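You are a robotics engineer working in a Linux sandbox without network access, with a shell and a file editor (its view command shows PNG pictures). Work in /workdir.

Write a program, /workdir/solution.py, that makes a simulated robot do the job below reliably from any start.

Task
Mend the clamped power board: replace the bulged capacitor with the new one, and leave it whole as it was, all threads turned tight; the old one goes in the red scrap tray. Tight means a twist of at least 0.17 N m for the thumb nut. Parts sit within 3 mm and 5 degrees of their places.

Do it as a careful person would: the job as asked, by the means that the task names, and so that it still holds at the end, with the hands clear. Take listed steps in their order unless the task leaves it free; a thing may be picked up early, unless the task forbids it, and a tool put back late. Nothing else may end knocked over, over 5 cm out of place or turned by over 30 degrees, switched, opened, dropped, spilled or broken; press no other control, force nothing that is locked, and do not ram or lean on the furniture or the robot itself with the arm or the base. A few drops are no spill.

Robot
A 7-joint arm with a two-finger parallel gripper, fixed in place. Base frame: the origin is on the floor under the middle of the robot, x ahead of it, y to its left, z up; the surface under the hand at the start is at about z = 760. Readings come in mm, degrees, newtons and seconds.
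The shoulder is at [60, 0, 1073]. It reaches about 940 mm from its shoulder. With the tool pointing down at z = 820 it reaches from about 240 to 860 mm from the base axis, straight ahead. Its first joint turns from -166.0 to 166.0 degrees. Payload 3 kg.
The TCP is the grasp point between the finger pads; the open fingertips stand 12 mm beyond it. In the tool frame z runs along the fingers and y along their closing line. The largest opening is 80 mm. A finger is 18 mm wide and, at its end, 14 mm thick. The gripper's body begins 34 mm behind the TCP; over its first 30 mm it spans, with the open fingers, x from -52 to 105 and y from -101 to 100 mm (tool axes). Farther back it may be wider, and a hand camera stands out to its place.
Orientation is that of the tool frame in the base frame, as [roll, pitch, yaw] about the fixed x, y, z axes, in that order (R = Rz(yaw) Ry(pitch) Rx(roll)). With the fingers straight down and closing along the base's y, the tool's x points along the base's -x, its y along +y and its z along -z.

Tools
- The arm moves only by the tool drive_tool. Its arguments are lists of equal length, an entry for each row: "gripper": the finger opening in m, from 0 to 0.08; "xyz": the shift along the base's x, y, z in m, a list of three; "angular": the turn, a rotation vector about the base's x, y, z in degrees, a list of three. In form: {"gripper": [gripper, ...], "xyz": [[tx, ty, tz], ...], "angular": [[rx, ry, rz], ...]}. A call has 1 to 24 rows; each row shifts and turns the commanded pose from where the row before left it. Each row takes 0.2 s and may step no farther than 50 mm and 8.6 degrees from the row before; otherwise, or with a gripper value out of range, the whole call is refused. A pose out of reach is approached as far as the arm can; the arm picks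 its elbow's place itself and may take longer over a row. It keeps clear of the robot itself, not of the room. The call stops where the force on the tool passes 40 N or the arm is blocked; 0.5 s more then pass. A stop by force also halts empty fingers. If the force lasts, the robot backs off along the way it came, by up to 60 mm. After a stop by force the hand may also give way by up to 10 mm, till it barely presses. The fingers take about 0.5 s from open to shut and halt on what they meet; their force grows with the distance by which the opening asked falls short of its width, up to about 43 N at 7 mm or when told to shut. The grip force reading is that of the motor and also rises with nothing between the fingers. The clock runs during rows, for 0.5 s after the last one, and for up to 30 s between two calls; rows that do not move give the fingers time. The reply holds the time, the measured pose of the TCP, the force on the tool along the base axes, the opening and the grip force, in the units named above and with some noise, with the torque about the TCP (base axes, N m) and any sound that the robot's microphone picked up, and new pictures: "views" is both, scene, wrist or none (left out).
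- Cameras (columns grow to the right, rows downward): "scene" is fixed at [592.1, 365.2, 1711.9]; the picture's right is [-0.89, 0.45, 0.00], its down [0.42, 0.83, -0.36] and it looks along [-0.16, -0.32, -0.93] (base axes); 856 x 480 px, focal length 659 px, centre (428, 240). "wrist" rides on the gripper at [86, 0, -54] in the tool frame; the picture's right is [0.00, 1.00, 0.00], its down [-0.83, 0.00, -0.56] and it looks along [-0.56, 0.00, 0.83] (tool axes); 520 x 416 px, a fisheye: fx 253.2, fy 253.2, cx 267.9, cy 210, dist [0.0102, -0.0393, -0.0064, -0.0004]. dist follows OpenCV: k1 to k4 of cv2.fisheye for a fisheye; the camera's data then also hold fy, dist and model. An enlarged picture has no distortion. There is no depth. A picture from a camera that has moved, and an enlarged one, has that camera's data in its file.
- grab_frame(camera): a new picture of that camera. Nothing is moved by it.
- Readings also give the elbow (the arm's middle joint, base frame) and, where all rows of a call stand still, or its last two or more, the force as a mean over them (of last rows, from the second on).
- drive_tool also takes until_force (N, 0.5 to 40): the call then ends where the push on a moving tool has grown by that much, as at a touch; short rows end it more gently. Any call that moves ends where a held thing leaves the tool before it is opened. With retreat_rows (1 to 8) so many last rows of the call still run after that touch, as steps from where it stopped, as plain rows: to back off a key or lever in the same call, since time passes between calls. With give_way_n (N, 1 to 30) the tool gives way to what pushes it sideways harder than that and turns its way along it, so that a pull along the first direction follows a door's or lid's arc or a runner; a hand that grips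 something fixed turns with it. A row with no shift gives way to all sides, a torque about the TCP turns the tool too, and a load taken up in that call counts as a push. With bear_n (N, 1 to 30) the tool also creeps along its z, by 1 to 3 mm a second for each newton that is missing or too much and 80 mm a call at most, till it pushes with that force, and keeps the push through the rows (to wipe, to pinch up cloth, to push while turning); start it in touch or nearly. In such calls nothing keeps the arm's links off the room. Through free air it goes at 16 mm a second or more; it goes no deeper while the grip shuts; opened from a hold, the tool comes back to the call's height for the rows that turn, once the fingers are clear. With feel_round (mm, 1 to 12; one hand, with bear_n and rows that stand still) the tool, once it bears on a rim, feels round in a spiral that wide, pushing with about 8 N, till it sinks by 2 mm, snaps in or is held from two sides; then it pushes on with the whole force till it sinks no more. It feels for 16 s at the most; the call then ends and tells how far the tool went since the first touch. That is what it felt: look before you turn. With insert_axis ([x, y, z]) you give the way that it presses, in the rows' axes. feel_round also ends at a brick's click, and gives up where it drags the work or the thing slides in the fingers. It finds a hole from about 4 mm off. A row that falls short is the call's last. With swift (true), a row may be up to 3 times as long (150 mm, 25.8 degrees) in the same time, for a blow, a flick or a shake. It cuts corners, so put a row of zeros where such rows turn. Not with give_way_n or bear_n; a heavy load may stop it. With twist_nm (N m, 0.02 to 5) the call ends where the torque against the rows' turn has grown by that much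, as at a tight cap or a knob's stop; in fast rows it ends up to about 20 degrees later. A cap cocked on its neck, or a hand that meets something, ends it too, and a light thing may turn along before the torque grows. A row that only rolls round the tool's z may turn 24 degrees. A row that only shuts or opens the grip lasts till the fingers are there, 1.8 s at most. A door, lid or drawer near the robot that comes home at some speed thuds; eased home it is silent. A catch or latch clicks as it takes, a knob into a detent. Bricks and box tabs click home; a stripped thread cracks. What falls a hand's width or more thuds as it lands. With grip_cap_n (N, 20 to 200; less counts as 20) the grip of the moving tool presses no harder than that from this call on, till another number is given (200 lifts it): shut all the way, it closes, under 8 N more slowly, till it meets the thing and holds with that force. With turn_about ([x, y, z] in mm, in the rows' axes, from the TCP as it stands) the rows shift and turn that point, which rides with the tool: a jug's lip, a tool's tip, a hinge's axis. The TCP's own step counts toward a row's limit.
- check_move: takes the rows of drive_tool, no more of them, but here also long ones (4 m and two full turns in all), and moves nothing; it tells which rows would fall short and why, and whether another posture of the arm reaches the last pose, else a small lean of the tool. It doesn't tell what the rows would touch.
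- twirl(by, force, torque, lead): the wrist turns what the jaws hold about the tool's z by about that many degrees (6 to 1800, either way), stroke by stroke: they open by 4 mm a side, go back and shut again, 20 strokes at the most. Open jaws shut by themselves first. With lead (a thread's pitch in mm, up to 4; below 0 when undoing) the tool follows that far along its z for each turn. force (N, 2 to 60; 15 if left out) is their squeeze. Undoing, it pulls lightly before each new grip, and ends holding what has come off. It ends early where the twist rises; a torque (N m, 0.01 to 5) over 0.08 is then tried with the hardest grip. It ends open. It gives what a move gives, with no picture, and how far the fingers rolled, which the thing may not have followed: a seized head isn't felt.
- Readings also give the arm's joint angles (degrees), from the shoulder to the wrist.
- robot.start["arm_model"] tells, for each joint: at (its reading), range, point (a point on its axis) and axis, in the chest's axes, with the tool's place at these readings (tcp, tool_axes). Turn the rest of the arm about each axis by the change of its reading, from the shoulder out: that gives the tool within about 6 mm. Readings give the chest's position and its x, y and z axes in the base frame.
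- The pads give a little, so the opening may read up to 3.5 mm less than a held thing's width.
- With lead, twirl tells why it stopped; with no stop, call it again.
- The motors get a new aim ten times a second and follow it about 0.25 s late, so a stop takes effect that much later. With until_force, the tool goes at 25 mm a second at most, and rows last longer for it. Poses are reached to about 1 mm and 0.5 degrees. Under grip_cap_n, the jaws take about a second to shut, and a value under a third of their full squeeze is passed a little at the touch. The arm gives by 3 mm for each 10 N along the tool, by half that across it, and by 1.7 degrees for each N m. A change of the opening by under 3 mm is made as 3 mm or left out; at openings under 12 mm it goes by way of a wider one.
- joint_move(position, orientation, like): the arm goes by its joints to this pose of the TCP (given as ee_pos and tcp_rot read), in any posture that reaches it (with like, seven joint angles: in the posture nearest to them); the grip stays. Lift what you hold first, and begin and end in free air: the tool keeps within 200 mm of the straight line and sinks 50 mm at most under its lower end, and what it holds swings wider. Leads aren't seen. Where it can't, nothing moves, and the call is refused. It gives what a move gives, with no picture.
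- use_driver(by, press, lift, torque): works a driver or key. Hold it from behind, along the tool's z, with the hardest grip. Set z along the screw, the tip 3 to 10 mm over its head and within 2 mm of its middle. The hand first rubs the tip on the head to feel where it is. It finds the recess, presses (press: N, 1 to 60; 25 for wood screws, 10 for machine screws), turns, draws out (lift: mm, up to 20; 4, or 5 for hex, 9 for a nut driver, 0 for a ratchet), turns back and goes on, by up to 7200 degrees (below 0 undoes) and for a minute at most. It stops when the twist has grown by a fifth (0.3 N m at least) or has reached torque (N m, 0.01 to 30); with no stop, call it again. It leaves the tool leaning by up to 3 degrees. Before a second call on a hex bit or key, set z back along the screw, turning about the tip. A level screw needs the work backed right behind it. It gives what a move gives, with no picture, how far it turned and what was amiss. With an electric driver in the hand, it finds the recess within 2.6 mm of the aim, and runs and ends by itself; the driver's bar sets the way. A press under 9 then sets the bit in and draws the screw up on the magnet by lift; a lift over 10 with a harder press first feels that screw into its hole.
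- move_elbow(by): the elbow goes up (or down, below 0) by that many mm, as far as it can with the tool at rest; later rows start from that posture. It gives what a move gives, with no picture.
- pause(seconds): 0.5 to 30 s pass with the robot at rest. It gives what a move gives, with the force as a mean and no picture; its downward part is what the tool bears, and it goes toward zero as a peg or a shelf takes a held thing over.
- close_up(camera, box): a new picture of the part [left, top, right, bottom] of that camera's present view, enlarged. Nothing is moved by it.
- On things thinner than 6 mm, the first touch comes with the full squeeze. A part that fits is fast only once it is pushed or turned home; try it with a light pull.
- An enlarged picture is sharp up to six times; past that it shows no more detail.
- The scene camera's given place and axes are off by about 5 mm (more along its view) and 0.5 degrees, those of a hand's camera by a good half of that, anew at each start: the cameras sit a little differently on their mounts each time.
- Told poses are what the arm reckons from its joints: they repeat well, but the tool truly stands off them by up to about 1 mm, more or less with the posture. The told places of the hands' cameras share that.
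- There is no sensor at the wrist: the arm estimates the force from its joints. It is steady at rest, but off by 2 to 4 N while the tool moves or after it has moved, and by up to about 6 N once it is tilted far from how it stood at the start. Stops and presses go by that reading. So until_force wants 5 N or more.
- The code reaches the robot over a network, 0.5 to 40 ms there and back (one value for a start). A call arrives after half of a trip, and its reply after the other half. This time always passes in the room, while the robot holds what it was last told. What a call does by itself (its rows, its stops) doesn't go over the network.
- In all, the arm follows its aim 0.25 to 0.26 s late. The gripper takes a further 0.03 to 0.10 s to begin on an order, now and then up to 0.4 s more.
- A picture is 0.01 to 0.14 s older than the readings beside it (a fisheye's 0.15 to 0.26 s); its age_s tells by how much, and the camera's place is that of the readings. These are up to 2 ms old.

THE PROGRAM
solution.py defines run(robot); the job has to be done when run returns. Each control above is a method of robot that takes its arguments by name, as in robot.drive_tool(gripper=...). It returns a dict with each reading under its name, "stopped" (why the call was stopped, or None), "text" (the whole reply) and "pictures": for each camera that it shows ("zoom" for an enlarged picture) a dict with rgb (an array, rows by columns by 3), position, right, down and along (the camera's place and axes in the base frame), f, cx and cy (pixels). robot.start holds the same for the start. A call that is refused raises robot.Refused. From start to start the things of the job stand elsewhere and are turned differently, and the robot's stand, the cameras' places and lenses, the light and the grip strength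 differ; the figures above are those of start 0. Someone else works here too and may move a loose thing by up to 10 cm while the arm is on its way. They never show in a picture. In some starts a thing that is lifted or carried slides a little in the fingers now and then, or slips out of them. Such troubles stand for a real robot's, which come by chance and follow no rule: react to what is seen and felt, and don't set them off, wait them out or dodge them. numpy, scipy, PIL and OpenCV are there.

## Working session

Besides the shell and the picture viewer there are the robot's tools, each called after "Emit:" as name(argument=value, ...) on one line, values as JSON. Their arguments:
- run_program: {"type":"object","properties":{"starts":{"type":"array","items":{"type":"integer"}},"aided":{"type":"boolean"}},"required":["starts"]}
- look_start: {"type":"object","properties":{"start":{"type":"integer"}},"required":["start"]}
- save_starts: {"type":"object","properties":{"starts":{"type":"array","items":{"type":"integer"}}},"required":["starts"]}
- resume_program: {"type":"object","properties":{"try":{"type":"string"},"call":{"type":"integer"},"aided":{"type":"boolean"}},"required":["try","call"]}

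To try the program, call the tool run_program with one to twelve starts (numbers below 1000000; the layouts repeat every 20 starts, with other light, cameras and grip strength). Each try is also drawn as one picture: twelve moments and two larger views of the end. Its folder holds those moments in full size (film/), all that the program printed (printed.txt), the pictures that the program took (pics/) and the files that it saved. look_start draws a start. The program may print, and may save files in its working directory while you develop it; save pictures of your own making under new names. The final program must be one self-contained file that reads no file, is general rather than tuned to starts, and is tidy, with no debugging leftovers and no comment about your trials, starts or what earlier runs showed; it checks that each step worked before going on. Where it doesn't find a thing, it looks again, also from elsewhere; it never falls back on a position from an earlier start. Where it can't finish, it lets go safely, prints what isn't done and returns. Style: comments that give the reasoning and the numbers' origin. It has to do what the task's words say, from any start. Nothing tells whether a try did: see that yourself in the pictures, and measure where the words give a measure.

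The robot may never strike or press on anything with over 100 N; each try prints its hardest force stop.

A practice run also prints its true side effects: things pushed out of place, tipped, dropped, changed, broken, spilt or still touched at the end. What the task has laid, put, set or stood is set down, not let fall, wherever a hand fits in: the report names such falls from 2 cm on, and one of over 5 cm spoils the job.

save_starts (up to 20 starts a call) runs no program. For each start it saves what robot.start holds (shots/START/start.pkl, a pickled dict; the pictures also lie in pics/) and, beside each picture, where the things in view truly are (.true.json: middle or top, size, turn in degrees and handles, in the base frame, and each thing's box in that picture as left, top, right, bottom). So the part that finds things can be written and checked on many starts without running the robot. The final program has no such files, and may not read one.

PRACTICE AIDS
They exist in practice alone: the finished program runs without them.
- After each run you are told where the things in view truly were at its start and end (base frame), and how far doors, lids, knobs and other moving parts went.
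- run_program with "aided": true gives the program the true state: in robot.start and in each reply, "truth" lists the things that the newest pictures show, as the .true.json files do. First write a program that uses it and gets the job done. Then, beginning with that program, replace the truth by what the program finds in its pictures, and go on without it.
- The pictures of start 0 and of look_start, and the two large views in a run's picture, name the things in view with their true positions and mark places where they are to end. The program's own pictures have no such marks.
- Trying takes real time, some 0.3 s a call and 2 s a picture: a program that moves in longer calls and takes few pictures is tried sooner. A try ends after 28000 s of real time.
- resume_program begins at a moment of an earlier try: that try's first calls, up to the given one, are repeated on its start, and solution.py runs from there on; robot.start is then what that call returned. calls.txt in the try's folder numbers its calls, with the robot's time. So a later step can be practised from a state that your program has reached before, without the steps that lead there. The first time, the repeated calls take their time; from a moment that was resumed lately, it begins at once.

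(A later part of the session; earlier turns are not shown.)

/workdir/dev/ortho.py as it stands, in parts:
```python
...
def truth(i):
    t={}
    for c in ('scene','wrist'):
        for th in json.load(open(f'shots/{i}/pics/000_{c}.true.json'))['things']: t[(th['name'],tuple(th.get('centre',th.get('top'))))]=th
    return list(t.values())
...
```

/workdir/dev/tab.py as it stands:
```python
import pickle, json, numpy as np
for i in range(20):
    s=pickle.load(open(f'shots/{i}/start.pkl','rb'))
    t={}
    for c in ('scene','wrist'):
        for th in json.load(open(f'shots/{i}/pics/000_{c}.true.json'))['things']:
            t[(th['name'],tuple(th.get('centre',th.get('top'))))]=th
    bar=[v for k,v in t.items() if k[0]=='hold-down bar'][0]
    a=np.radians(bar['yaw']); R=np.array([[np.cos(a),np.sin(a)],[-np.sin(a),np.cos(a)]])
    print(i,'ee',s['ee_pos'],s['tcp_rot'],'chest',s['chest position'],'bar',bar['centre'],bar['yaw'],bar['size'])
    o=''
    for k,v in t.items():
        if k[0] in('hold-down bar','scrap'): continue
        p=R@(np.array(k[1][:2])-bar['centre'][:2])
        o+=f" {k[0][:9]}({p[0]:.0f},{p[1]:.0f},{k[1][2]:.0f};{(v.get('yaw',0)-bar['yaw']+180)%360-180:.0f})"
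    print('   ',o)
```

View /workdir/dev/t.png

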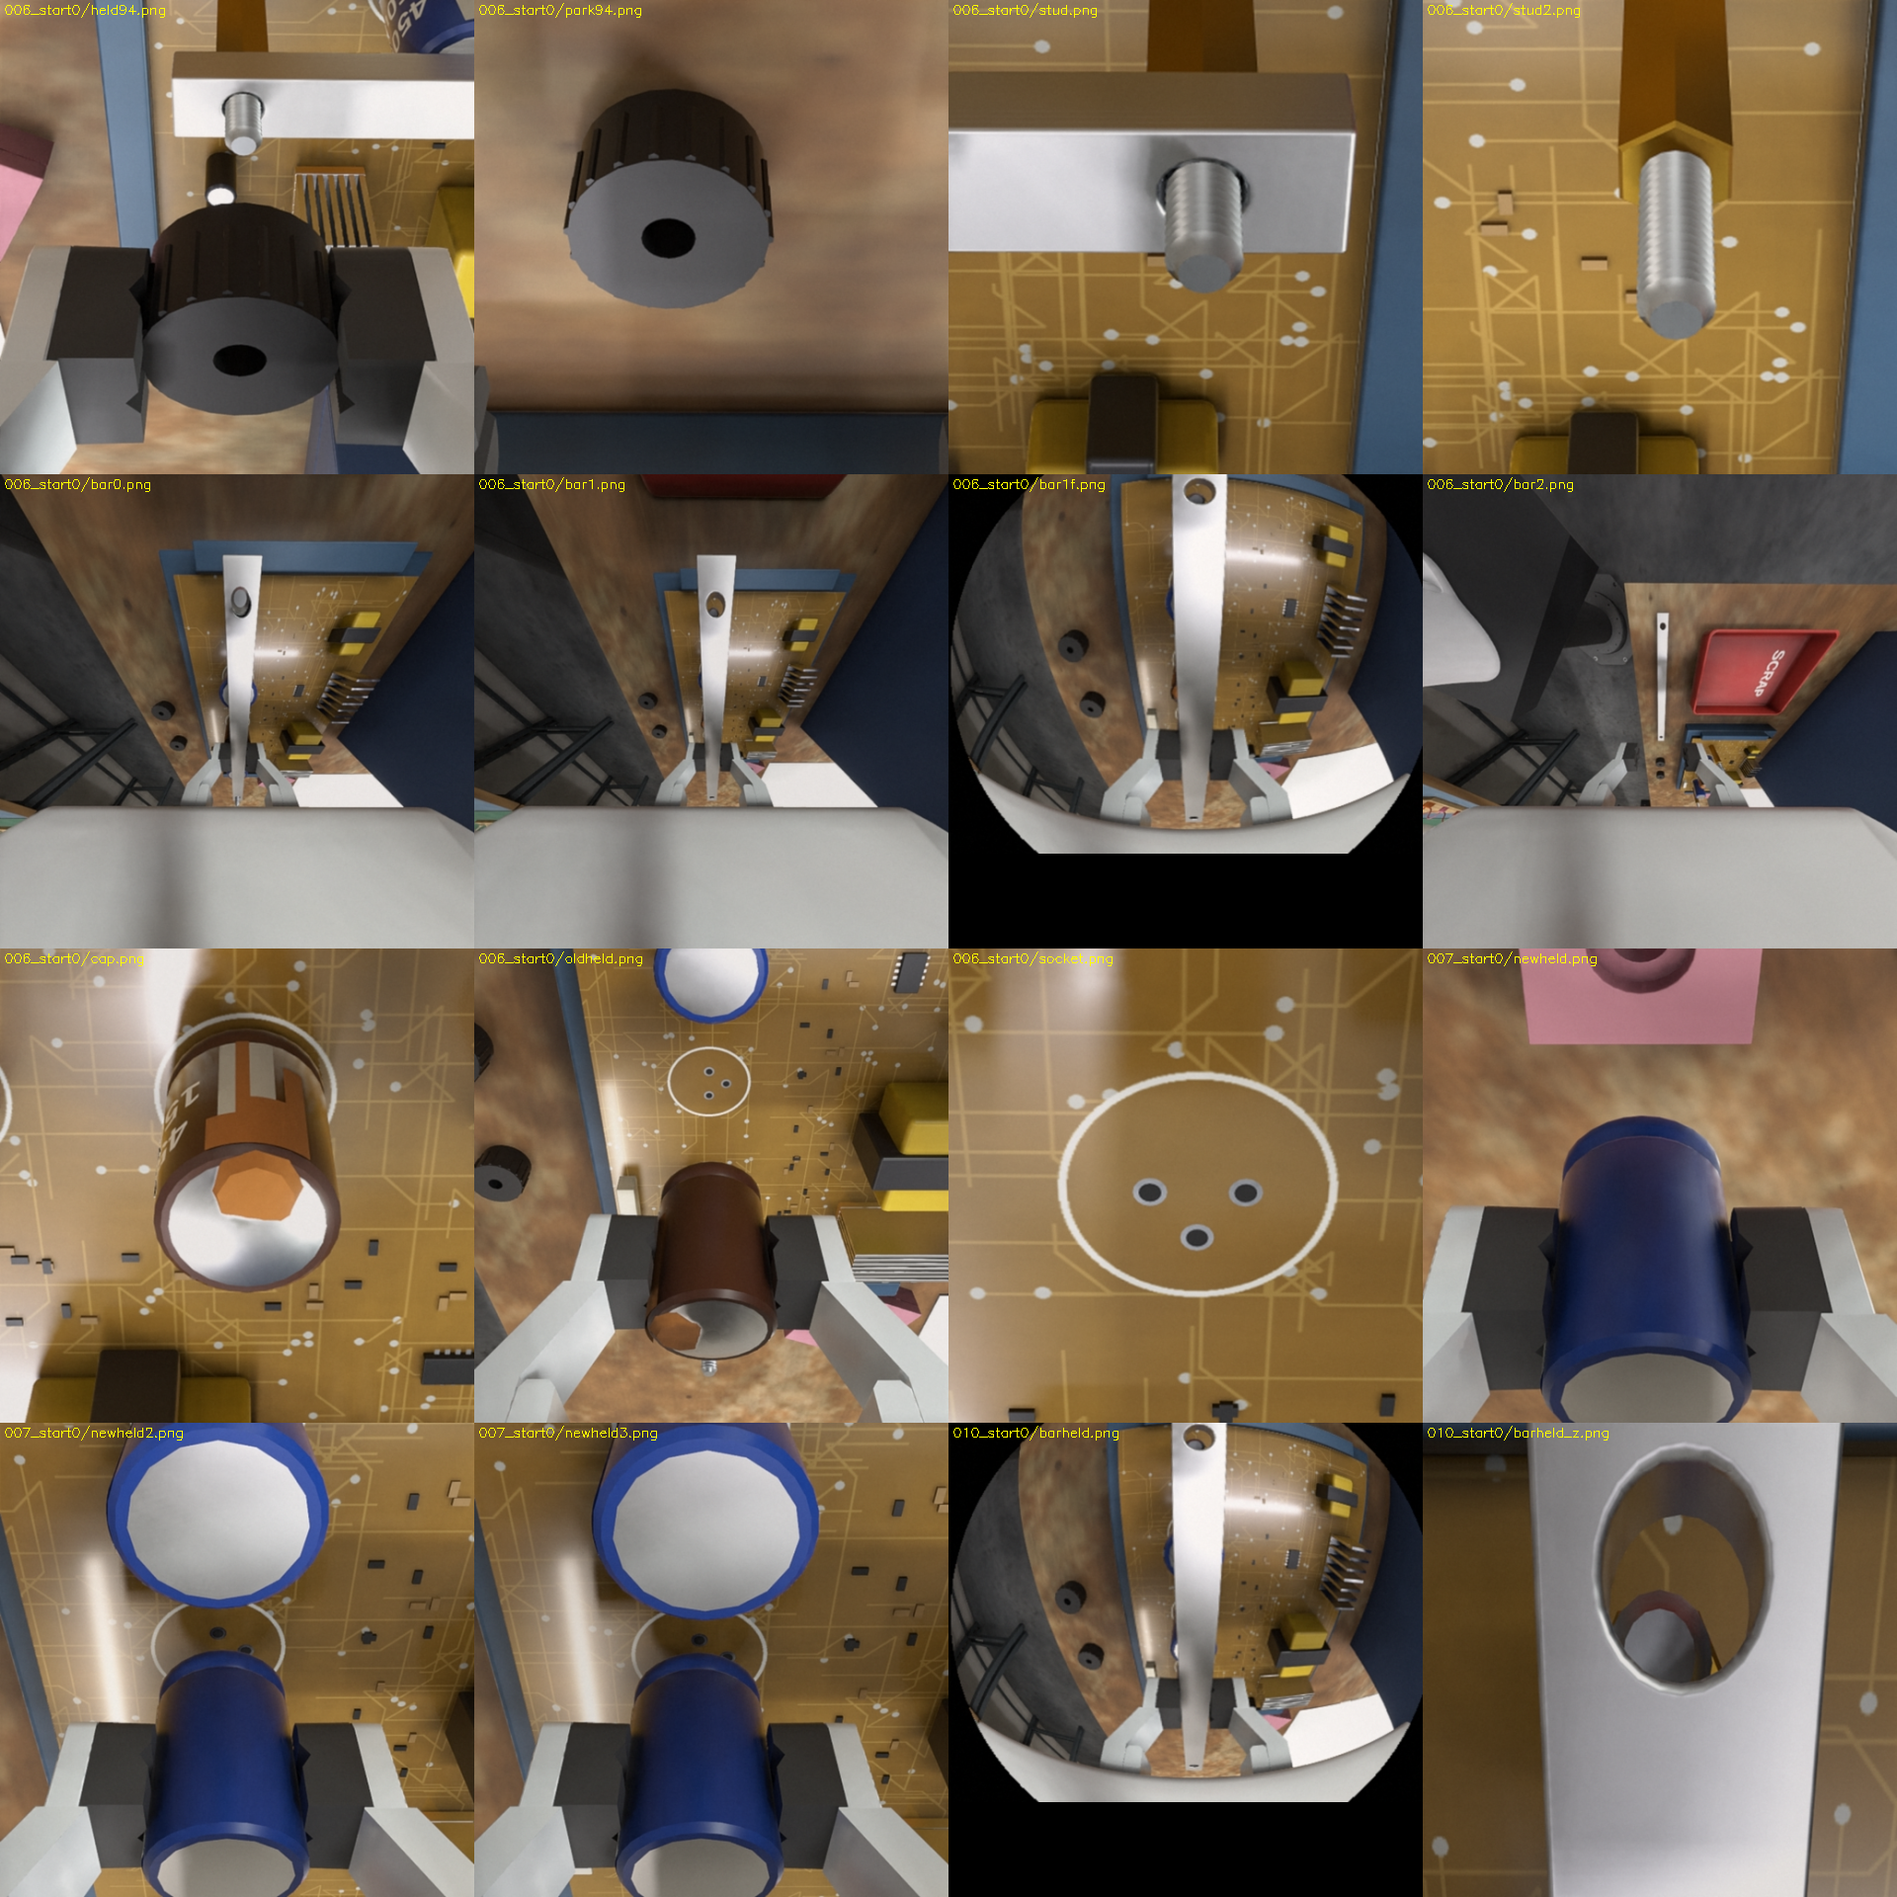

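```bash
cd /workdir; python - <<'E'
import pickle,numpy as np
d=pickle.load(open('runs/013_start21/nut00.pkl','rb'))
print({k:(v if k!='rgb' else v.shape) for k,v in d['pic'].items()}); print(d['p'],d['R'])
d=pickle.load(open('runs/013_start21/over.pkl','rb'))
print({k:(v if k!='rgb' else v.shape) for k,v in d['pic'].items()}); print(d['p'],d['R'])
s=pickle.load(open('shots/41/start.pkl','rb'))
print({k:v for k,v in s.items() if k not in('pictures','text')})
print({k:(v if k!='rgb' else v.shape) for k,v in s['pictures']['scene'].items()})
for i in range(40,46):
    s=pickle.load(open(f'shots/{i}/start.pkl','rb')); w=s['pictures']['wrist']
    from scipy.spatial.transform import Rotation as Rot
    R=Rot.from_euler('xyz',s['tcp_rot'],degrees=True).as_matrix()
    print(np.round(R.T@(w['position']-s['ee_pos']),1),np.round(R.T@w['along'],4),np.round(R.T@w['right'],4),w['f'],w['cx'],w['cy'])
E
head -30 runs/013_start21/printed.txt | cut -c1-200; cat runs/013_start21/calls.txt | head -8 | cut -c1-200
```

```text
{'position': array([315.3, 322.6, 934.7]), 'right': array([-1.    ,  0.0046, -0.0027]), 'down': array([0.0024, 0.8284, 0.56  ]), 'along': array([ 0.0048,  0.56  , -0.8284]), 'f': 1299.3, 'cx': 242.6, 'cy': 47.7, 'age_s': 0.23, 'rgb': (520, 520, 3)}
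[314.8 409.2 880.1] [[-0.00349065 -0.9999924   0.00173923]
 [-0.99999238  0.0034876  -0.00175141]
 [ 0.00174533 -0.00174533 -0.99999695]]
{'position': array([220.6, 323.2, 984.7]), 'right': array([-1.    ,  0.0039, -0.0032]), 'down': array([0.0014, 0.8284, 0.5601]), 'along': array([ 0.0047,  0.56  , -0.8284]), 'f': 253.2, 'cx': 267.9, 'cy': 210.0, 'fy': 253.2, 'dist': array([ 0.0102, -0.0393, -0.0064, -0.0004]), 'model': 'fisheye', 'age_s': 0.218, 'rgb': (416, 520, 3)}
[219.9 409.7 930. ] [[-0.00174533 -0.99999696  0.00174228]
 [-0.99999695  0.00174228 -0.00174837]
 [ 0.00174533 -0.00174533 -0.99999695]]
{'stopped': None, 'time': 0.0, 'ee_pos': [326.0, 358.4, 1089.3], 'tcp_rot': [180.0, -0.3, 179.9], 'wrist_force': [0.0, 0.0, 0.0], 'torque': [0.0, 0.0, 0.0], 'width': 80.0, 'gripper_force': 0.0, 'joint angles': [56.0, -18.2, -2.5, 135.4, -0.7, 62.9, 54.1], 'elbow': [52.1, -19.0, 1399.0], 'chest position': [0.3, 0.0, 1073.0], 'chest axes': [[1.0, 0.0, 0.0], [0.0, 1.0, 0.0], [0.0, 0.0, 1.0]], 'arm_model': {'at': [56.05, -18.16, -2.51, 135.4, -0.66, 62.91, 54.09], 'range': [[-164.0, 164.0], [-99.0, 99.0], [-164.0, 164.0], [6.0, 174.0], [-164.0, 164.0], [-33.0, 179.0], [-209.0, 119.0]], 'point': [[60.0, 0.0, 0.0], [60.0, 0.0, 0.0], [5.0, -81.7, 300.3], [51.7, -18.7, 325.9], [275.3, 287.5, 223.4], [275.3, 287.5, 223.4], [326.6, 358.6, 116.2]], 'axis': [[0.0, 0.0, 1.0], [-0.8295, 0.5585, 0.0], [-0.1741, -0.2585, 0.9502], [-0.8054, 0.5925, 0.0137], [0.5217, 0.7198, -0.4579], [-0.8086, 0.5883, 0.0035], [-0.0045, -0.0003, -1.0]], 'slides': [False, False, False, False, False, False, False], 'tcp': [326.1, 358.6, 16.2], 'tool_axes': [[-1.0, 0.0022, 0.0045], [0.0022, 1.0, -0.0003], [-0.0045, -0.0003, -1.0]]}}
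{'position': array([ -80.5,  496.4, 1717.2]), 'right': array([-0.5522, -0.8337,  0.    ]), 'down': array([-0.7794,  0.5163, -0.3549]), 'along': array([ 0.2959, -0.196 , -0.9349]), 'f': 659.4, 'cx': 428.0, 'cy': 240.0, 'age_s': 0.088, 'rgb': (480, 856, 3)}
[ 85.9  -0.9 -54.5] [-5.621e-01  2.000e-04  8.271e-01] [-7.e-04  1.e+00 -8.e-04] 253.2 267.9 210.0
[ 86.3  -1.  -54.1] [-5.631e-01 -7.000e-04  8.265e-01] [-1.7e-03  1.0e+00 -3.0e-04] 253.2 267.9 210.0
[ 85.4   0.1 -54.7] [-0.5638  0.0009  0.8259] [ 5.e-04  1.e+00 -8.e-04] 253.2 267.9 210.0
[ 85.5  -0.9 -54.5] [-0.5628 -0.      0.8267] [9.e-04 1.e+00 7.e-04] 253.2 267.9 210.0
[ 85.6  -0.3 -54.8] [-0.5614  0.0009  0.8275] [-1.0e-04  1.0e+00 -1.3e-03] 253.2 267.9 210.0
[ 86.7   0.9 -54.6] [-0.5617 -0.      0.8273] [-0.0017  1.     -0.0012] 253.2 267.9 210.0
go t 3.0 [219.8, 379.6, 1060.6] [-179.8, 0.0, -89.9] F [-0.5, -1.1, -1.1] T [0.28, -0.06, -0.01] w 80.0 0.1 q7 -21.6 | 
go t 4.5 [219.9, 409.7, 930.0] [-179.9, -0.1, -90.1] F [-0.3, -1.7, -0.1] T [0.29, -0.13, 0.03] w 80.0 0.0 q7 -20.9 | 
go t 5.7 [220.1, 409.6, 879.7] [-179.9, -0.1, -90.1] F [-1.8, 0.2, -1.1] T [-0.08, -0.26, -0.02] w 80.0 0.0 q7 -21.0 | 
go t 7.2 [314.8, 409.2, 880.1] [-179.9, -0.1, -90.2] F [-1.0, -0.8, 1.2] T [0.13, -0.15, 0.07] w 80.0 0.0 q7 -32.4 | 
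go t 10.4 [313.9, 409.7, 880.4] [179.9, 0.2, 0.1] F [0.1, -1.3, -1.4] T [0.23, -0.03, 0.01] w 80.0 0.1 q7 -121.9 | 
go t 13.4 [314.4, 409.6, 880.5] [-179.8, 0.0, -90.0] F [-1.7, -1.1, -0.9] T [0.12, -0.19, 0.02] w 80.0 0.0 q7 -32.5 | 
go t 16.6 [313.7, 409.2, 880.0] [-179.9, 0.2, -179.8] F [-1.0, 0.0, -1.3] T [0.07, -0.12, -0.01] w 80.0 0.0 q7 55.4 | 
go t 18.4 [125.7, 410.1, 870.3] [-179.9, 0.1, -179.9] F [-0.5, -1.2, 1.4] T [0.23, -0.14, 0.0] w 80.0 0.1 q7 80.9 | 
go t 21.6 [126.1, 409.3, 920.6] [-179.8, 0.2, -89.8] F [-1.3, -0.2, -0.8] T [0.02, -0.19, -0.05] w 80.0 0.0 q7 -7.6 | 
go t 24.9 [126.3, 410.0, 880.9] [179.9, 0.0, 0.1] F [-0.8, -1.7, -0.3] T [0.25, -0.09, 0.11] w 80.0 0.1 q7 -99.0 | 
go t 27.9 [220.0, 409.3, 901.3] [-180.0, 0.1, -90.0] F [-0.3, 0.2, -0.5] T [-0.06, -0.15, 0.08] w 80.0 0.1 q7 -21.2 | 
go t 30.0 [476.6, 484.5, 901.2] [180.0, 0.0, -89.7] F [-0.8, -0.7, -0.9] T [0.1, -0.13, -0.08] w 80.0 0.1 q7 -47.6 | 
    TRUTH new capacitor [476.0, 485.0, 785.0] 16.0 0 [765.0, 806.0]
    TRUTH capacitor holder [476.0, 485.0, 768.0] 16.0 0 [760.0, 776.0]
go t 31.3 [475.9, 484.5, 851.4] [-179.9, 0.1, -89.8] F [-1.3, 0.0, -0.2] T [-0.03, -0.17, 0.07] w 80.0 0.1 q7 -48.4 | 
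go t 34.0 [475.8, 485.0, 851.4] [-179.9, -0.2, -19.8] F [-1.0, 0.7, 0.3] T [-0.05, -0.19, -0.08] w 80.0 0.0 q7 -111.1 | 
go t 35.6 [476.0, 484.7, 851.4] [-179.9, -0.2, -19.8] F [-1.1, 0.7, 0.2] T [-0.04, -0.2, -0.08] w 0.0 31.8 q7 -111.1 | 
    TRUTH new capacitor [476.0, 485.0, 785.0] 16.0 0 [765.0, 806.0]
    TRUTH capacitor holder [476.0, 485.0, 768.0] 16.0 0 [760.0, 776.0]
1 3.0 s drive_tool
2 4.5 s drive_tool
3 4.6 s grab_frame
4 5.7 s drive_tool
5 5.8 s close_up
6 7.2 s drive_tool
7 7.2 s close_up
8 10.4 s drive_tool
```

```bash
cd /workdir; cat runs/011_start0/printed.txt | cut -c1-260 | head -60; cat runs/009_start0/printed.txt | cut -c1-220 | head -40; python dev/tab.py | head -24
```

```text
go t 493.8 [551.6, 99.0, 838.6] [-179.9, -0.1, 135.0] F [1.6, 0.2, 1.7] T [0.1, 0.05, 0.3] w 35.3 0.0 q7 64.6 | 
go t 494.7 [551.0, 99.0, 883.4] [-179.9, -0.1, 135.0] F [1.2, 1.5, -0.5] T [0.11, -0.07, 0.15] w 35.3 0.0 q7 61.2 | 
    TRUTH hold-down bar [552.0, 100.0, 830.0] -45.0 0 [826.0, 834.0]
go t 497.8 [528.8, -18.2, 880.3] [-180.0, 0.1, -134.7] F [1.0, 0.9, 0.8] T [0.08, 0.08, 0.08] w 45.4 0.0 q7 -43.7 | 
go t 498.9 [528.6, -18.0, 790.4] [-179.9, 0.1, -135.0] F [0.3, 0.1, 0.4] T [0.05, -0.11, 0.19] w 45.4 0.0 q7 -33.7 | 
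go t 500.2 [528.9, -18.1, 773.9] [180.0, 0.1, -135.0] F [0.9, 1.7, -0.1] T [-0.1, -0.06, 0.2] w 45.4 0.1 q7 -30.9 | 
go t 501.6 [528.9, -18.1, 773.9] [180.0, 0.1, -135.0] F [0.8, 1.7, -0.2] T [-0.09, -0.06, 0.2] w 23.0 43.2 q7 -30.9 | 
    TRUTH thumb nut [481.0, 28.0, 767.0] 130.0 0 [760.0, 774.0]
    TRUTH thumb nut [529.0, -19.0, 767.0] -48.0 0 [760.0, 774.0]
go t 503.0 [528.6, -18.3, 783.8] [-179.9, 0.1, -135.0] F [0.9, -0.3, 0.6] T [0.06, 0.06, 0.18] w 23.0 43.2 q7 -31.7 | 
go t 504.2 [528.3, -18.2, 878.7] [180.0, 0.1, -135.0] F [0.7, 0.5, -0.3] T [-0.02, -0.1, 0.1] w 23.0 43.1 q7 -42.7 | 
go t 505.3 [618.9, 32.5, 878.1] [-179.9, 0.0, -135.0] F [0.7, 1.8, 1.3] T [-0.18, -0.28, 0.2] w 23.0 42.7 q7 -32.0 | 
go t 506.3 [618.8, 31.9, 860.9] [-179.9, 0.1, -135.0] F [-0.9, -0.5, -0.1] T [0.13, -0.25, 0.18] w 23.0 43.0 q7 -31.1 | 
    TRUTH thumb nut [481.0, 28.0, 767.0] 130.0 0 [760.0, 774.0]
    TRUTH thumb nut [618.0, 32.0, 854.0] -48.0 0 [847.0, 861.0]
go t 508.7 [618.1, 32.8, 853.7] [180.0, 0.1, -135.0] F [0.3, 0.2, 1.5] T [0.2, -0.04, 0.07] w 23.0 43.0 q7 -30.6 | stopped in row 9: the force on the tool changed by as much as was aske
    TRUTH thumb nut [481.0, 28.0, 767.0] 130.0 0 [760.0, 774.0]
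    TRUTH thumb nut [618.0, 33.0, 847.0] -48.0 0 [840.0, 854.0]
twirl t 561.1 [617.3, 32.1, 852.1] [-179.8, 0.0, 44.6] F [0.1, 0.8, 2.3] T [-0.05, -0.15, 0.1] w 36.4 0.0 q7 119.1 | 
    >> ['fingers rolled: 900.0', 'strokes: 6']
    TRUTH thumb nut [481.0, 28.0, 767.0] 130.0 0 [760.0, 774.0]
    TRUTH thumb nut [618.0, 33.0, 845.0] 132.0 0 [838.0, 852.0]
twirl t 622.4 [618.0, 32.4, 850.0] [179.8, -0.2, 43.8] F [1.0, 1.1, 0.3] T [0.21, -0.06, 0.21] w 37.1 0.0 q7 118.8 | 
    >> ['fingers rolled: 900.0', 'strokes: 6']
    TRUTH thumb nut [481.0, 28.0, 767.0] 130.0 0 [760.0, 774.0]
    TRUTH thumb nut [618.0, 33.0, 842.0] -49.0 0 [835.0, 849.0]
twirl t 666.5 [618.3, 32.2, 848.9] [179.8, 0.4, 180.0] F [0.1, -0.5, 1.6] T [0.16, -0.12, 0.12] w 36.7 0.0 q7 -2.3 | the twist at the wrist rose to the torque asked for
    >> ['fingers rolled: 364.0', 'strokes: 5']
    TRUTH thumb nut [481.0, 28.0, 767.0] 130.0 0 [760.0, 774.0]
    TRUTH thumb nut [618.0, 33.0, 841.0] -68.0 0 [834.0, 848.0]
go t 667.3 [618.3, 32.2, 848.8] [179.8, 0.4, 180.0] F [0.1, -0.5, 1.6] T [0.16, -0.13, 0.12] w 44.6 0.1 q7 -2.3 | 
go t 668.0 [617.8, 32.0, 878.8] [179.8, 0.5, 180.0] F [0.1, -0.2, 1.0] T [0.22, -0.07, 0.05] w 44.6 0.1 q7 -1.3 | 
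go t 669.8 [479.4, 27.8, 880.0] [179.9, 0.2, -134.7] F [-0.8, 0.7, 0.1] T [0.14, -0.18, 0.2] w 44.6 0.1 q7 -41.9 | 
go t 670.9 [480.7, 28.3, 789.8] [179.8, 0.1, -135.0] F [0.7, -0.2, 1.6] T [0.13, -0.06, 0.25] w 44.6 0.1 q7 -46.4 | 
go t 672.4 [480.5, 27.1, 773.9] [179.8, 0.1, -135.0] F [-0.4, 0.5, 0.2] T [-0.14, -0.24, 0.29] w 44.6 0.1 q7 -47.3 | 
go t 673.8 [480.7, 27.6, 774.0] [179.8, 0.2, -135.0] F [-0.4, 0.2, 1.0] T [-0.01, -0.14, 0.19] w 23.0 43.3 q7 -47.2 | 
    TRUTH thumb nut [481.0, 28.0, 767.0] 130.0 0 [760.0, 774.0]
    TRUTH thumb nut [618.0, 33.0, 841.0] -68.0 0 [834.0, 848.0]
go t 675.2 [480.1, 28.2, 782.8] [179.8, 0.1, -135.0] F [0.1, -1.1, 1.1] T [0.08, 0.07, 0.13] w 23.0 42.9 q7 -46.7 | 
go t 676.3 [480.0, 27.8, 878.6] [179.8, 0.1, -135.0] F [0.6, 2.5, 0.7] T [-0.21, 0.11, 0.03] w 23.0 42.7 q7 -41.7 | 
go t 677.7 [484.2, 165.7, 877.6] [179.8, 0.1, -134.9] F [0.6, -0.7, 0.0] T [0.18, 0.08, 0.22] w 23.0 43.1 q7 -23.9 | 
go t 678.6 [484.7, 165.4, 861.3] [179.8, 0.2, -135.0] F [0.2, 1.0, 1.0] T [-0.08, 0.02, 0.24] w 23.0 43.3 q7 -23.9 | 
    TRUTH thumb nut [485.0, 166.0, 855.0] 130.0 0 [848.0, 862.0]
    TRUTH thumb nut [618.0, 33.0, 841.0] -68.0 0 [834.0, 848.0]
go t 681.0 [484.9, 165.0, 854.1] [179.9, 0.1, -135.0] F [0.5, 0.7, 1.1] T [0.02, 0.14, 0.27] w 23.0 43.0 q7 -23.8 | stopped in row 9: the force on the tool changed by as much as was aske
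    TRUTH thumb nut [485.0, 165.0, 847.0] 130.0 0 [840.0, 854.0]
    TRUTH thumb nut [618.0, 33.0, 841.0] -68.0 0 [834.0, 848.0]
twirl t 741.3 [484.4, 164.9, 851.8] [180.0, 0.7, -135.9] F [0.2, 0.8, 1.2] T [0.12, -0.17, 0.23] w 36.4 0.0 q7 -20.8 | 
    >> ['fingers rolled: 900.0', 'strokes: 7']
    TRUTH thumb nut [485.0, 165.0, 845.0] -51.0 0 [838.0, 852.0]
    TRUTH thumb nut [618.0, 33.0, 841.0] -68.0 0 [834.0, 848.0]
twirl t 802.9 [485.0, 165.4, 850.2] [179.6, 1.2, -136.7] F [-0.6, -0.6, 1.1] T [0.1, -0.19, 0.26] w 37.1 0.0 q7 -20.4 | 
    >> ['fingers rolled: 900.0', 'strokes: 7']
    TRUTH thumb nut [485.0, 165.0, 842.0] 125.0 0 [835.0, 849.0]
    TRUTH thumb nut [618.0, 33.0, 841.0] -68.0 0 [834.0, 848.0]
twirl t 840.5 [484.6, 164.8, 849.6] [179.6, 1.3, -140.1] F [1.3, 0.0, 2.3] T [0.06, -0.12, 0.21] w 36.7 0.1 q7 -16.8 | the twist at the wrist rose to the torque asked for
    >> ['fingers rolled: 419.0', 'strokes: 5']
    TRUTH thumb nut [485.0, 165.0, 841.0] 108.0 0 [834.0, 848.0]
    TRUTH thumb nut [618.0, 33.0, 841.0] -68.0 0 [834.0, 848.0]
go t 841.5 [484.6, 164.8, 849.7] [179.6, 1.3, -140.1] F [1.4, 0.0, 2.2] T [0.05, -0.12, 0.22] w 44.6 0.0 q7 -16.8 | 
off 0 0.3 0
   824.0 [ -0.5   0.6 824. ] [ 1.9  0.8 -0.2]  
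   822.5 [ -0.5   0.6 822.4] [ 1.8  0.6 -0.4]  
   821.0 [ -0.3   0.8 821.7] [3.7 0.4 0.9]  
   819.5 [  0.1   0.6 820.5] [2.9 0.5 2.5]  
   818.0 [  0.1   0.7 820.1] [ 2.  -0.3  5.6]  
   816.5 [  0.1   0.8 819.2] [ 1.4 -0.8  9.5]  
   815.0 [  0.3   0.7 818.2] [ 1.  -1.   9.6]  
   813.5 [  0.1   0.7 817.8] [ 0.4 -1.6 11.7]  
   812.0 [  0.1   0.6 817.1] [-0.4 -2.3 14.2]  
   810.5 [  0.3   0.4 815.3] [ 0.1 -2.5 13.5] snap 
   809.0 [  0.3   0.3 815.2] [-1.2 -4.2 18.4]  
    TRUTH new capacitor [552.0, 99.0, 806.0] -45.0 0 [785.0, 826.0]
    TRUTH new capacitor [552.0, 99.0, 815.0] -45.0 1 [795.0, 836.0]
    TRUTH new capacitor [552.0, 99.0, 816.0] -45.0 1 [795.0, 836.0]
off 1.2 0.3 0
   824.0 [  1.3   0.2 823.3] [-0.2  2.1  0.6]  
   822.5 [  0.6   0.6 821.5] [-1.4 -0.7  3.1]  
   821.0 [  0.6   0.6 820.5] [-0.6  0.1  3.9]  
   819.5 [  0.6   0.6 820. ] [-0.6  0.6  5.1]  
   818.0 [  0.7   0.4 819.7] [-1.1 -0.3  8.3]  
   816.5 [  0.6   0.7 819.1] [-2.1 -1.1 11.3]  
   815.0 [  0.5   0.6 817.8] [-1.9 -1.9 12.5]  
   813.5 [  0.4   0.6 817. ] [-2.5 -2.7 15.5]  
   812.0 [  0.6   0.6 815.1] [-3.3 -2.6 12.8] snap 
   810.5 [  0.6   0.6 815.1] [-4.2 -4.1 17.8]  
   809.0 [  0.6   0.6 815.1] [-4.6 -5.  20.1]  
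    TRUTH new capacitor [552.0, 99.0, 806.0] -44.0 1 [785.0, 826.0]
    TRUTH new capacitor [552.0, 99.0, 815.0] -44.0 1 [794.0, 835.0]
off -1.5 0.3 0
   824.0 [ -1.8   0.5 821.2] [-0.   1.1  2. ]  
   822.5 [ -1.4   0.4 820.3] [-0.1  1.8  1.6]  
   821.0 [ -1.3   0.5 820.2] [-1.   1.   6.9]  
   819.5 [ -1.3   0.5 820.2] [-1.6  0.1  9.4]  
   818.0 [ -1.3   0.6 820.2] [-2.5 -1.1 14.1]  
   816.5 [ -1.2   0.6 820.2] [-3.  -1.8 16.7]  
   815.0 [ -1.3   0.7 820.2] [-2.1 -2.5 20.8]  
   813.5 [ -1.1   0.8 820.2] [-4.3 -3.3 23.5]  
   812.0 [ -1.1   0.8 820.1] [-3.4 -4.2 27.8]  
   810.5 [ -1.1   0.8 820.1] [-4.4 -5.7 32.6]  
0 ee [395.9, 159.3, 1032.2] [-179.9, 0.0, 180.0] chest [-0.0, 0.0, 1072.9] bar [552.0, 99.0, 830.0] -45.0 [212.0, 13.0, 8.0]
     new capac(190,89,785;-27) thumb nut(-94,-1,841;0) thumb nut(93,-0,841;0) bulged ca(0,0,806;0) red scrap(-225,20,775;0) small par(-110,245,884;-180)
1 ee [182.9, 368.4, 1079.8] [180.0, 0.0, -180.0] chest [0.0, -0.1, 1072.9] bar [220.0, 410.0, 830.0] 0.0 [212.0, 13.0, 8.0]
     new capac(256,74,785;16) thumb nut(-94,0,841;0) thumb nut(94,0,841;0) bulged ca(0,0,806;0) small dra(2,252,967;0) small dra(-110,252,967;0) small dra(2,252,911;0) small dra(-110,252,911;0) small dra(-222,252,967;0) red scrap(-225,20,775;0) small par(-110,245,884;-180) small dra(2,252,855;0) small dra(-110,252,855;0) small dra(-222,252,911;0)
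2 ee [479.8, 71.5, 1055.7] [180.0, 0.0, -180.0] chest [-0.0, -0.1, 1073.1] bar [587.0, 205.0, 830.0] -45.0 [212.0, 13.0, 8.0]
     new capac(258,16,785;15) thumb nut(-95,0,841;0) thumb nut(93,-0,841;0) bulged ca(0,0,806;0) capacitor(258,16,768;15) red scrap(-225,20,775;0)
3 ee [436.1, 211.5, 1056.1] [-179.9, -0.1, -180.0] chest [-0.0, 0.2, 1073.2] bar [481.0, 311.0, 830.0] -45.0 [212.0, 13.0, 8.0]
     new capac(196,69,785;-12) thumb nut(-95,0,841;0) thumb nut(93,-0,841;0) bulged ca(0,0,806;0) capacitor(196,69,768;-12) small dra(-110,252,967;45) red scrap(-225,20,775;0) small par(-110,245,884;-180) small dra(-222,252,967;45)
4 ee [193.8, -351.6, 1136.3] [180.0, 0.0, -180.0] chest [0.1, -0.1, 1073.1] bar [410.0, -170.0, 830.0] -90.0 [212.0, 13.0, 8.0]
     new capac(244,18,785;22) thumb nut(-94,0,841;0) thumb nut(94,-0,841;0) bulged ca(0,0,806;0) capacitor(244,18,768;22)
5 ee [372.2, -119.2, 1076.8] [180.0, 0.0, -180.0] chest [-0.0, 0.2, 1073.2] bar [481.0, 240.0, 830.0] -45.0 [212.0, 13.0, 8.0]
     new capac(204,8,785;-5) thumb nut(-95,0,841;0) thumb nut(93,-0,841;0) bulged ca(0,0,806;0)
6 ee [490.3, -104.4, 1041.4] [-180.0, 0.0, -180.0] chest [0.1, -0.2, 1073.0] bar [410.0, 240.0, 830.0] -45.0 [212.0, 13.0, 8.0]
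     new capac(246,-35,785;4) thumb nut(-94,1,841;0) thumb nut(94,1,841;0) bulged ca(0,0,806;0) capacitor(246,-35,768;4)
7 ee [465.9, -135.5, 1032.8] [-180.0, 0.0, -180.0] chest [-0.1, 0.1, 1073.2] bar [516.0, 276.0, 830.0] -45.0 [212.0, 13.0, 8.0]
     new capac(215,25,785;7) thumb nut(-93,0,841;0) thumb nut(95,-0,841;0) bulged ca(0,0,806;0) capacitor(215,25,768;7)
8 ee [375.1, 111.7, 1124.7] [180.0, -0.1, 180.0] chest [-0.0, 0.1, 1073.0] bar [510.0, -170.0, 830.0] -90.0 [212.0, 13.0, 8.0]
     new capac(201,-72,785;7) thumb nut(-94,0,841;0) thumb nut(94,-0,841;0) bulged ca(0,0,806;0) red scrap(-225,20,775;0)
9 ee [340.7, 444.8, 1059.4] [179.9, 0.1, 180.0] chest [0.0, 0.1, 1073.0] bar [552.0, 170.0, 830.0] -45.0 [212.0, 13.0, 8.0]
     new capac(247,43,785;-22) thumb nut(-94,-1,841;0) thumb nut(94,-1,841;0) bulged ca(0,0,806;0) red scrap(-225,20,775;0) small par(-110,245,884;-180)
10 ee [467.4, -5.8, 1074.9] [180.0, -0.1, 180.0] chest [-0.1, 0.1, 1073.1] bar [552.0, 240.0, 830.0] -45.0 [212.0, 13.0, 8.0]
     new capac(228,85,785;8) thumb nut(-95,0,841;0) thumb nut(93,-0,841;0) bulged ca(0,0,806;0)
11 ee [444.0, 19.5, 1082.7] [-179.9, 0.1, -180.0] chest [0.0, 0.0, 1073.0] bar [410.0, -220.0, 830.0] -90.0 [212.0, 13.0, 8.0]
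     new capac(225,-41,785;23) thumb nut(-94,0,841;0) thumb nut(94,-0,841;0) bulged ca(0,0,806;0) red scrap(-225,20,775;0) small par(-110,245,884;-180)
```

```bash
mkdir -p /workdir/src; cd /workdir; cat > src/b_vision.py <<'E'
# ---------------------------------------------------------------- geometry

UP = np.array([0.0, 0.0, 1.0])


def turned(axis, degrees):
    return Rotation.from_euler(axis, degrees, degrees=True).as_matrix()


def wrap(degrees):
    return (degrees + 180.0) % 360.0 - 180.0


def unit(v):
    return v / np.linalg.norm(v, axis=-1, keepdims=True)


class Pose:
    """A rigid frame: origin p and axes R (columns), both given in its parent frame."""

    def __init__(self, p=(0, 0, 0), R=None):
        self.p = np.array(p, float)
        self.R = np.eye(3) if R is None else R

    def __call__(self, points):
        return np.asarray(points, float) @ self.R.T + self.p

    def __mul__(self, other):
        return Pose(self(other.p), self.R @ other.R)

    def inverse(self):
        return Pose(-self.R.T @ self.p, self.R.T)

    def shifted(self, by):
        return Pose(self.p + by, self.R)

    def nudged(self, step):
        """Shifted (mm) and turned (rotation vector, degrees) in its own axes."""
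        return self * Pose(step[:3], Rotation.from_rotvec(step[3:], degrees=True).as_matrix())

    @property
    def yaw(self):
        return np.degrees(np.arctan2(self.R[1, 0], self.R[0, 0]))

    @property
    def tilt(self):
        """The angle between its z and the vertical, whichever end is up."""
        return np.degrees(np.arccos(min(1.0, abs(self.R[2, 2]))))


def upright(p, yaw=0.0):
    return Pose(p, turned("z", yaw))


def hand_at(p, heading):
    """The tool with its fingers down and its x (the camera's side) toward the heading."""
    return Pose(p, turned("z", heading) @ np.diag([1.0, -1.0, -1.0]))


# ---------------------------------------------------------------- pictures

class View:
    """A picture with its camera; mount_error corrects the camera's told pose."""

    def __init__(self, picture, mount_error=np.zeros(6)):
        self.data = picture
        self.rgb = picture["rgb"].astype(np.float32)
        axes = np.column_stack([picture[k] for k in ("right", "down", "along")])
        self.told = Pose(picture["position"], Rotation.from_matrix(axes).as_matrix())
        self.camera = self.told.nudged(mount_error)
        self.focal = np.array([picture["f"], picture.get("fy", picture["f"])])
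        self.centre = np.array([picture["cx"], picture["cy"]])
        self.blurred = {}

    def project(self, points):
        local = self.camera.inverse()(points)
        xy, z = local[..., :2], local[..., 2:]
        if self.data.get("model") == "fisheye":
            r = np.maximum(np.linalg.norm(xy, axis=-1, keepdims=True), 1e-9)
            # The lens shows nothing past 1.25 rad, and its polynomial folds back there.
            a = np.arctan2(r, z)
            bent = a * np.polyval([*self.data["dist"][::-1], 1.0], a * a)
            xy = xy * np.where(a < 1.25, bent, 9.0) / r
        else:
            xy = xy / np.maximum(z, 1e-3)
        return xy * self.focal + self.centre

    def shows(self, pixels, margin=2):
        size = np.array(self.rgb.shape[1::-1])
        return np.all((pixels >= margin) & (pixels < size - margin), axis=-1)

    def sample(self, pixels, blur=0.7):
        """Colours at pixels (an array rows x columns x 2)."""
        if blur not in self.blurred:
            self.blurred[blur] = cv2.GaussianBlur(self.rgb, (0, 0), blur)
        # OpenCV has a pixel's middle at whole numbers, the camera's data at halves.
        at = np.clip(pixels - 0.5, -9999, 9999).astype(np.float32)
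        return cv2.remap(self.blurred[blur], at, None, cv2.INTER_LINEAR, borderMode=cv2.BORDER_REPLICATE)

    def colours(self, points, blur=0.7):
        """Colours at a list of points in the room, and which of them lie in the picture."""
        pixels = self.project(points)
        return self.sample(pixels[None], blur)[0], self.shows(pixels)


# ---------------------------------------------------------------- outlines

class Edge:
    """Points of a part's outline with their tangents. Seen from the camera, the side to the
    right of the tangent is brighter (sign 1), darker (-1) or just different (0)."""

    def __init__(self, name, points, tangents, sign):
        self.name, self.points, self.tangents, self.sign = name, points, tangents, sign


def arc(name, radius, centre, sign, middle=0.0, half=180.0, n=40):
    """A level arc, counterclockwise from above, so that its right side is the outside."""
    a = np.radians(middle + half * ((np.arange(n) + 0.5) * 2 / n - 1))
    out = np.column_stack([np.cos(a), np.sin(a), 0 * a])
    return Edge(name, np.add(centre, radius * out), np.cross(UP, out), sign)


def line(name, start, end, sign, n=16):
    points = np.linspace(start, end, n)
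    return Edge(name, points, np.tile(unit(points[-1] - points[0]), (n, 1)), sign)


def polar(radius, degrees, z):
    return np.array([radius * np.cos(np.radians(degrees)), radius * np.sin(np.radians(degrees)), z])


def bearing(point):
    return np.degrees(np.arctan2(point[1], point[0]))


class Outline:
    """A shape's edges as one view shows them at one pose, flattened into arrays."""

    def __init__(self, view, shape, pose):
        edges = shape(pose.inverse()(view.camera.p))
        names = np.concatenate([[e.name] * len(e.points) for e in edges])
        signs = np.concatenate([[e.sign] * len(e.points) for e in edges])
        points = np.vstack([e.points for e in edges])
        pixels = view.project(pose(points))
        along = view.project(pose(points + 0.1 * np.vstack([e.tangents for e in edges]))) - pixels
        seen = view.shows(pixels)
        along = along[seen]
        self.view, self.all_names = view, names
        self.names, self.signs, self.points, self.pixels = names[seen], signs[seen], points[seen], pixels[seen]
        self.normals = unit(np.column_stack([-along[:, 1], along[:, 0]]))

    def contrast(self, shifts, width):
        """The step in colour across each edge point, moved by shifts (points x tries x 2).
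        It is taken relative to the brightness there, so that it doesn't depend on the light."""
        at = self.pixels[:, None] + shifts
        across = width * self.normals[:, None]
        right, left = self.view.sample(at + across, 0.6 * width), self.view.sample(at - across, 0.6 * width)
        step, signs = right - left, self.signs[:, None]
        size = np.where(signs == 0, np.sqrt((step ** 2).mean(axis=2)), signs * step.mean(axis=2))
        return size, size / (25.0 + 0.5 * (right + left).mean(axis=2))

    def matches(self, reach):
        """For each point: how far along its normal the picture's edge lies, and how clear it is."""
        offsets = np.linspace(-reach, reach, 4 * int(reach) + 1)
        size, relative = self.contrast(self.normals[:, None] * offsets[:, None], max(1.2, reach / 6))
        peak = (size[:, 1:-1] >= size[:, :-2]) & (size[:, 1:-1] > size[:, 2:])
        clear = np.clip(relative[:, 1:-1], 0, None)
        clear = peak * clear / (clear + 0.15)
        best = np.argmax(clear * (1 - 0.5 * (offsets[1:-1] / reach) ** 2), axis=1)
        rows = np.arange(len(best))
        a, b, c = (size[rows, best + k] for k in range(3))
        fraction = np.clip(0.5 * (a - c) / np.minimum(a - 2 * b + c, -1e-6), -1, 1)
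        clear = clear[rows, best]
        # Grain and shading give steps of a few percent; they don't count as edges.
        return offsets[best + 1] + fraction * (offsets[1] - offsets[0]), np.where(clear > 0.2, clear, 0.0)


def best_shift(view, shape, pose, reach):
    """Slides the outline over the picture by up to reach mm; gives the pose where it fits best."""
    outline = Outline(view, shape, pose)
    if len(outline.points) < 10:
        return pose, 0.0
    mm = np.linalg.norm(pose.p - view.camera.p) / view.focal[0]
    stride = max(1.0, round(reach / mm / 22))
    steps = np.arange(-reach / mm, reach / mm + stride, stride)
    shifts = np.stack(np.meshgrid(steps, steps), axis=-1).reshape(1, -1, 2)
    relative = outline.contrast(shifts, max(1.2, stride))[1]
    score = (relative / (np.abs(relative) + 0.15)).sum(axis=0) / len(outline.all_names)
    # The pixel shift is turned into a level shift, as things lie on level surfaces.
    slope = (view.project(pose.p + np.eye(3)[:2]) - view.project(pose.p)).T
    shift = np.linalg.lstsq(slope, shifts[0, np.argmax(score)], rcond=None)[0]
    return pose.shifted([*shift, 0.0]), score.max()


class Fit:
    """Pulls a shape's outline onto the edges in one or more views. slack tells how far the
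    pose may well be from the guess: mm along and degrees about its own axes, 0 for fixed."""

    def __init__(self, views, shape, guess, slack, reaches=(14, 10, 7, 5, 3, 3, 2)):
        slack = np.array(slack, float)
        free = np.eye(6)[slack > 0] * slack
        x = np.zeros(len(free))
        for reach in reaches:
            self.outlines = [Outline(view, shape, guess.nudged(x @ free)) for view in views]
            self.outlines = [o for o in self.outlines if len(o.points) >= 10]
            if not self.outlines:
                self.pose, self.share, self.shares = guess, 0.0, {}
                return
            offsets, clear = map(np.concatenate, zip(*(o.matches(reach) for o in self.outlines)))
            slopes = np.column_stack([self.moved(guess.nudged(x @ free + 0.01 * unit(f))) * 100 * np.linalg.norm(f)
                                      for f in free])
            step = np.zeros(len(free))
            for _ in range(5):
                # Edge points err together, so each one counts as if it were good to 2 px only.
                weights = clear / (1 + ((offsets - slopes @ step) / (0.3 * reach)) ** 2) ** 2 / 4
                weighted = slopes.T * weights
                step = np.linalg.solve(weighted @ slopes + np.eye(len(free)), weighted @ offsets - x)
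            x = x + step
        self.pose = guess.nudged(x @ free)
        self.misses = offsets - slopes @ step
        on_edge = (clear > 0) & (np.abs(self.misses) < 1.5)
        names = np.concatenate([o.names for o in self.outlines])
        all_names = np.concatenate([o.all_names for o in self.outlines])
        self.share = on_edge.sum() / len(all_names)
        self.shares = {n: on_edge[names == n].sum() / (all_names == n).sum() for n in set(all_names)}

    def moved(self, pose):
        """How far the outlines' points go along their normals when the shape takes this pose."""
        return np.concatenate([((o.view.project(pose(o.points)) - o.pixels) * o.normals).sum(axis=1)
                               for o in self.outlines])
E
cat > src/a_head.py <<'E'
import cv2
import numpy as np
from scipy.optimize import least_squares
from scipy.spatial.transform import Rotation

E
cat > dev/v.py <<'E'
import pickle, json, glob, os, sys
for f in sorted(glob.glob('/workdir/src/[a-e]_*.py')): exec(compile(open(f).read(),f,'exec'))
np.set_printoptions(suppress=True,precision=2,linewidth=170)
def LV(n,err=np.zeros(6)):
    d=pickle.load(open(n+'.pkl','rb')); v=View(d['pic'],err); v.tool=Pose(d['p'],d['R']); return v
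def draw(view,shape,pose,scale=1,im=None,col=(0,255,0)):
    if im is None: im=cv2.resize(np.ascontiguousarray(view.data['rgb'][:,:,::-1]),None,fx=scale,fy=scale,interpolation=cv2.INTER_CUBIC)
    o=Outline(view,shape,pose)
    for p in o.pixels: cv2.circle(im,(int((p[0]*scale-0.5)*16),int((p[1]*scale-0.5)*16)),16,col,-1,cv2.LINE_AA,4)
    return im
def sheet(ims,cols,w,out='/workdir/dev/t.png'):
    ims=[cv2.resize(i,(w,int(i.shape[0]*w/i.shape[1])),interpolation=cv2.INTER_AREA) for i in ims]
    h=max(i.shape[0] for i in ims); ims=[cv2.copyMakeBorder(i,0,h-i.shape[0],0,0,0) for i in ims]
    while len(ims)%cols: ims.append(np.zeros_like(ims[0]))
    cv2.imwrite(out,np.vstack([np.hstack(ims[j:j+cols]) for j in range(0,len(ims),cols)]))
E
cat > dev/t1.py <<'E'
exec(open('/workdir/dev/v.py').read())
import time
def mk(rh=3.1,rt=11.9,rb=11.9,h=14):
    def nut(eye):
        b=bearing(eye)
        return [arc('hole',rh,(0,0,0),1,n=32),arc('far',rt,(0,0,0),0,b+180,75,30),arc('near',rt,(0,0,0),0,b,75,24),arc('foot',rb,(0,0,-h),0,b,50,24)]
    return nut
nut=mk()
ims=[]; allm={}
for d in sorted(glob.glob('runs/013_*')):
    T=json.load(open(d+'/truth.json')); bar=[t for t in T if t['name']=='hold-down bar'][0]
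    B=upright(np.array(bar['centre'])*[1,1,0],bar['yaw'])
    for n in ['00','01','03','10','11','12']:
        v=LV(d+'/nut'+n); g=upright(B([94 if n[0]=='0' else -94,0,848]))
        t=time.time()
        p,s=best_shift(v,nut,g,10)
        f=Fit([v],nut,p,[5,5,5,0,0,0])
        names=f.outlines[0].names
        for k in f.shares: allm.setdefault((n,k),[]).append(np.median(f.misses[names==k]))
        print(d[-2:],n,round(s,2),B.inverse()(f.pose.p),round(f.share,2),{str(k):round(float(x),2) for k,x in sorted(f.shares.items())},round(time.time()-t,2))
        if d[-2:] in('21','27'): ims.append(draw(v,nut,f.pose))
sheet(ims,4,480)
for k in sorted(allm): print(k,np.mean(allm[k]).round(2),np.std(allm[k]).round(2))
E
python dev/t1.py | cut -c1-150 | awk 'NR<20 || NR>72'
```

```text
21 00 0.75 [ 95.45  -1.89 847.85] 0.85 {'far': 0.87, 'foot': 1.0, 'hole': 0.69, 'near': 0.92} 0.13
21 01 0.74 [ 96.36  -1.34 848.15] 0.95 {'far': 0.9, 'foot': 0.92, 'hole': 1.0, 'near': 0.96} 0.13
21 03 0.68 [ 95.18   0.38 848.2 ] 0.77 {'far': 0.9, 'foot': 0.88, 'hole': 0.62, 'near': 0.71} 0.11
21 10 0.74 [-92.88   0.48 848.32] 0.94 {'far': 0.93, 'foot': 0.92, 'hole': 0.94, 'near': 0.96} 0.12
21 11 0.63 [-93.9   -0.37 848.72] 0.88 {'far': 0.83, 'foot': 1.0, 'hole': 0.81, 'near': 0.92} 0.12
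21 12 0.71 [-91.98  -1.18 847.94] 0.9 {'far': 0.93, 'foot': 0.88, 'hole': 0.81, 'near': 1.0} 0.1
22 00 0.75 [ 92.39  -2.14 847.65] 0.97 {'far': 0.93, 'foot': 1.0, 'hole': 1.0, 'near': 0.96} 0.11
22 01 0.73 [ 95.98  -4.4  847.36] 0.95 {'far': 0.97, 'foot': 0.92, 'hole': 0.97, 'near': 0.96} 0.11
22 03 0.71 [ 95.3    2.07 847.85] 0.97 {'far': 0.97, 'foot': 0.96, 'hole': 1.0, 'near': 0.96} 0.11
22 10 0.76 [-93.74   2.83 847.49] 0.95 {'far': 0.93, 'foot': 0.92, 'hole': 1.0, 'near': 0.96} 0.12
22 11 0.62 [-96.19  -1.48 848.12] 0.86 {'far': 0.77, 'foot': 1.0, 'hole': 0.81, 'near': 0.92} 0.1
22 12 0.7 [-92.31  -3.94 847.64] 0.98 {'far': 0.97, 'foot': 0.96, 'hole': 1.0, 'near': 1.0} 0.1
23 00 0.76 [ 94.19  -0.   848.29] 0.91 {'far': 0.87, 'foot': 1.0, 'hole': 0.88, 'near': 0.92} 0.1
23 01 0.74 [ 94.28  -0.11 848.05] 0.91 {'far': 0.93, 'foot': 0.88, 'hole': 0.84, 'near': 1.0} 0.09
23 03 0.7 [ 94.54   0.55 848.52] 0.95 {'far': 0.93, 'foot': 1.0, 'hole': 0.94, 'near': 0.92} 0.11
23 10 0.72 [-93.09   0.54 848.16] 0.93 {'far': 0.93, 'foot': 0.92, 'hole': 0.88, 'near': 1.0} 0.13
23 11 0.65 [-93.84  -0.13 848.81] 0.9 {'far': 0.93, 'foot': 1.0, 'hole': 0.81, 'near': 0.88} 0.11
23 12 0.69 [-93.79   0.4  848.25] 0.93 {'far': 0.93, 'foot': 0.79, 'hole': 1.0, 'near': 0.96} 0.11
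24 00 0.73 [ 93.85  -1.1  848.85] 0.94 {'far': 0.83, 'foot': 1.0, 'hole': 0.97, 'near': 0.96} 0.12
('00', np.str_('far')) -0.07 0.06
('00', np.str_('foot')) -0.05 0.1
('00', np.str_('hole')) 0.86 0.17
('00', np.str_('near')) 0.24 0.56
('01', np.str_('far')) -0.02 0.05
('01', np.str_('foot')) -0.08 0.11
('01', np.str_('hole')) 0.96 0.22
('01', np.str_('near')) 0.1 0.39
('03', np.str_('far')) -0.01 0.06
('03', np.str_('foot')) -0.21 0.28
('03', np.str_('hole')) 0.91 0.21
('03', np.str_('near')) 0.09 0.44
('10', np.str_('far')) -0.02 0.03
('10', np.str_('foot')) -0.08 0.13
('10', np.str_('hole')) 0.9 0.26
('10', np.str_('near')) -0.09 0.46
('11', np.str_('far')) -0.09 0.1
('11', np.str_('foot')) -0.02 0.1
('11', np.str_('hole')) 0.65 0.13
('11', np.str_('near')) 0.13 0.34
('12', np.str_('far')) -0.02 0.07
('12', np.str_('foot')) -0.09 0.11
('12', np.str_('hole')) 0.92 0.19
('12', np.str_('near')) 0.21 0.4
```

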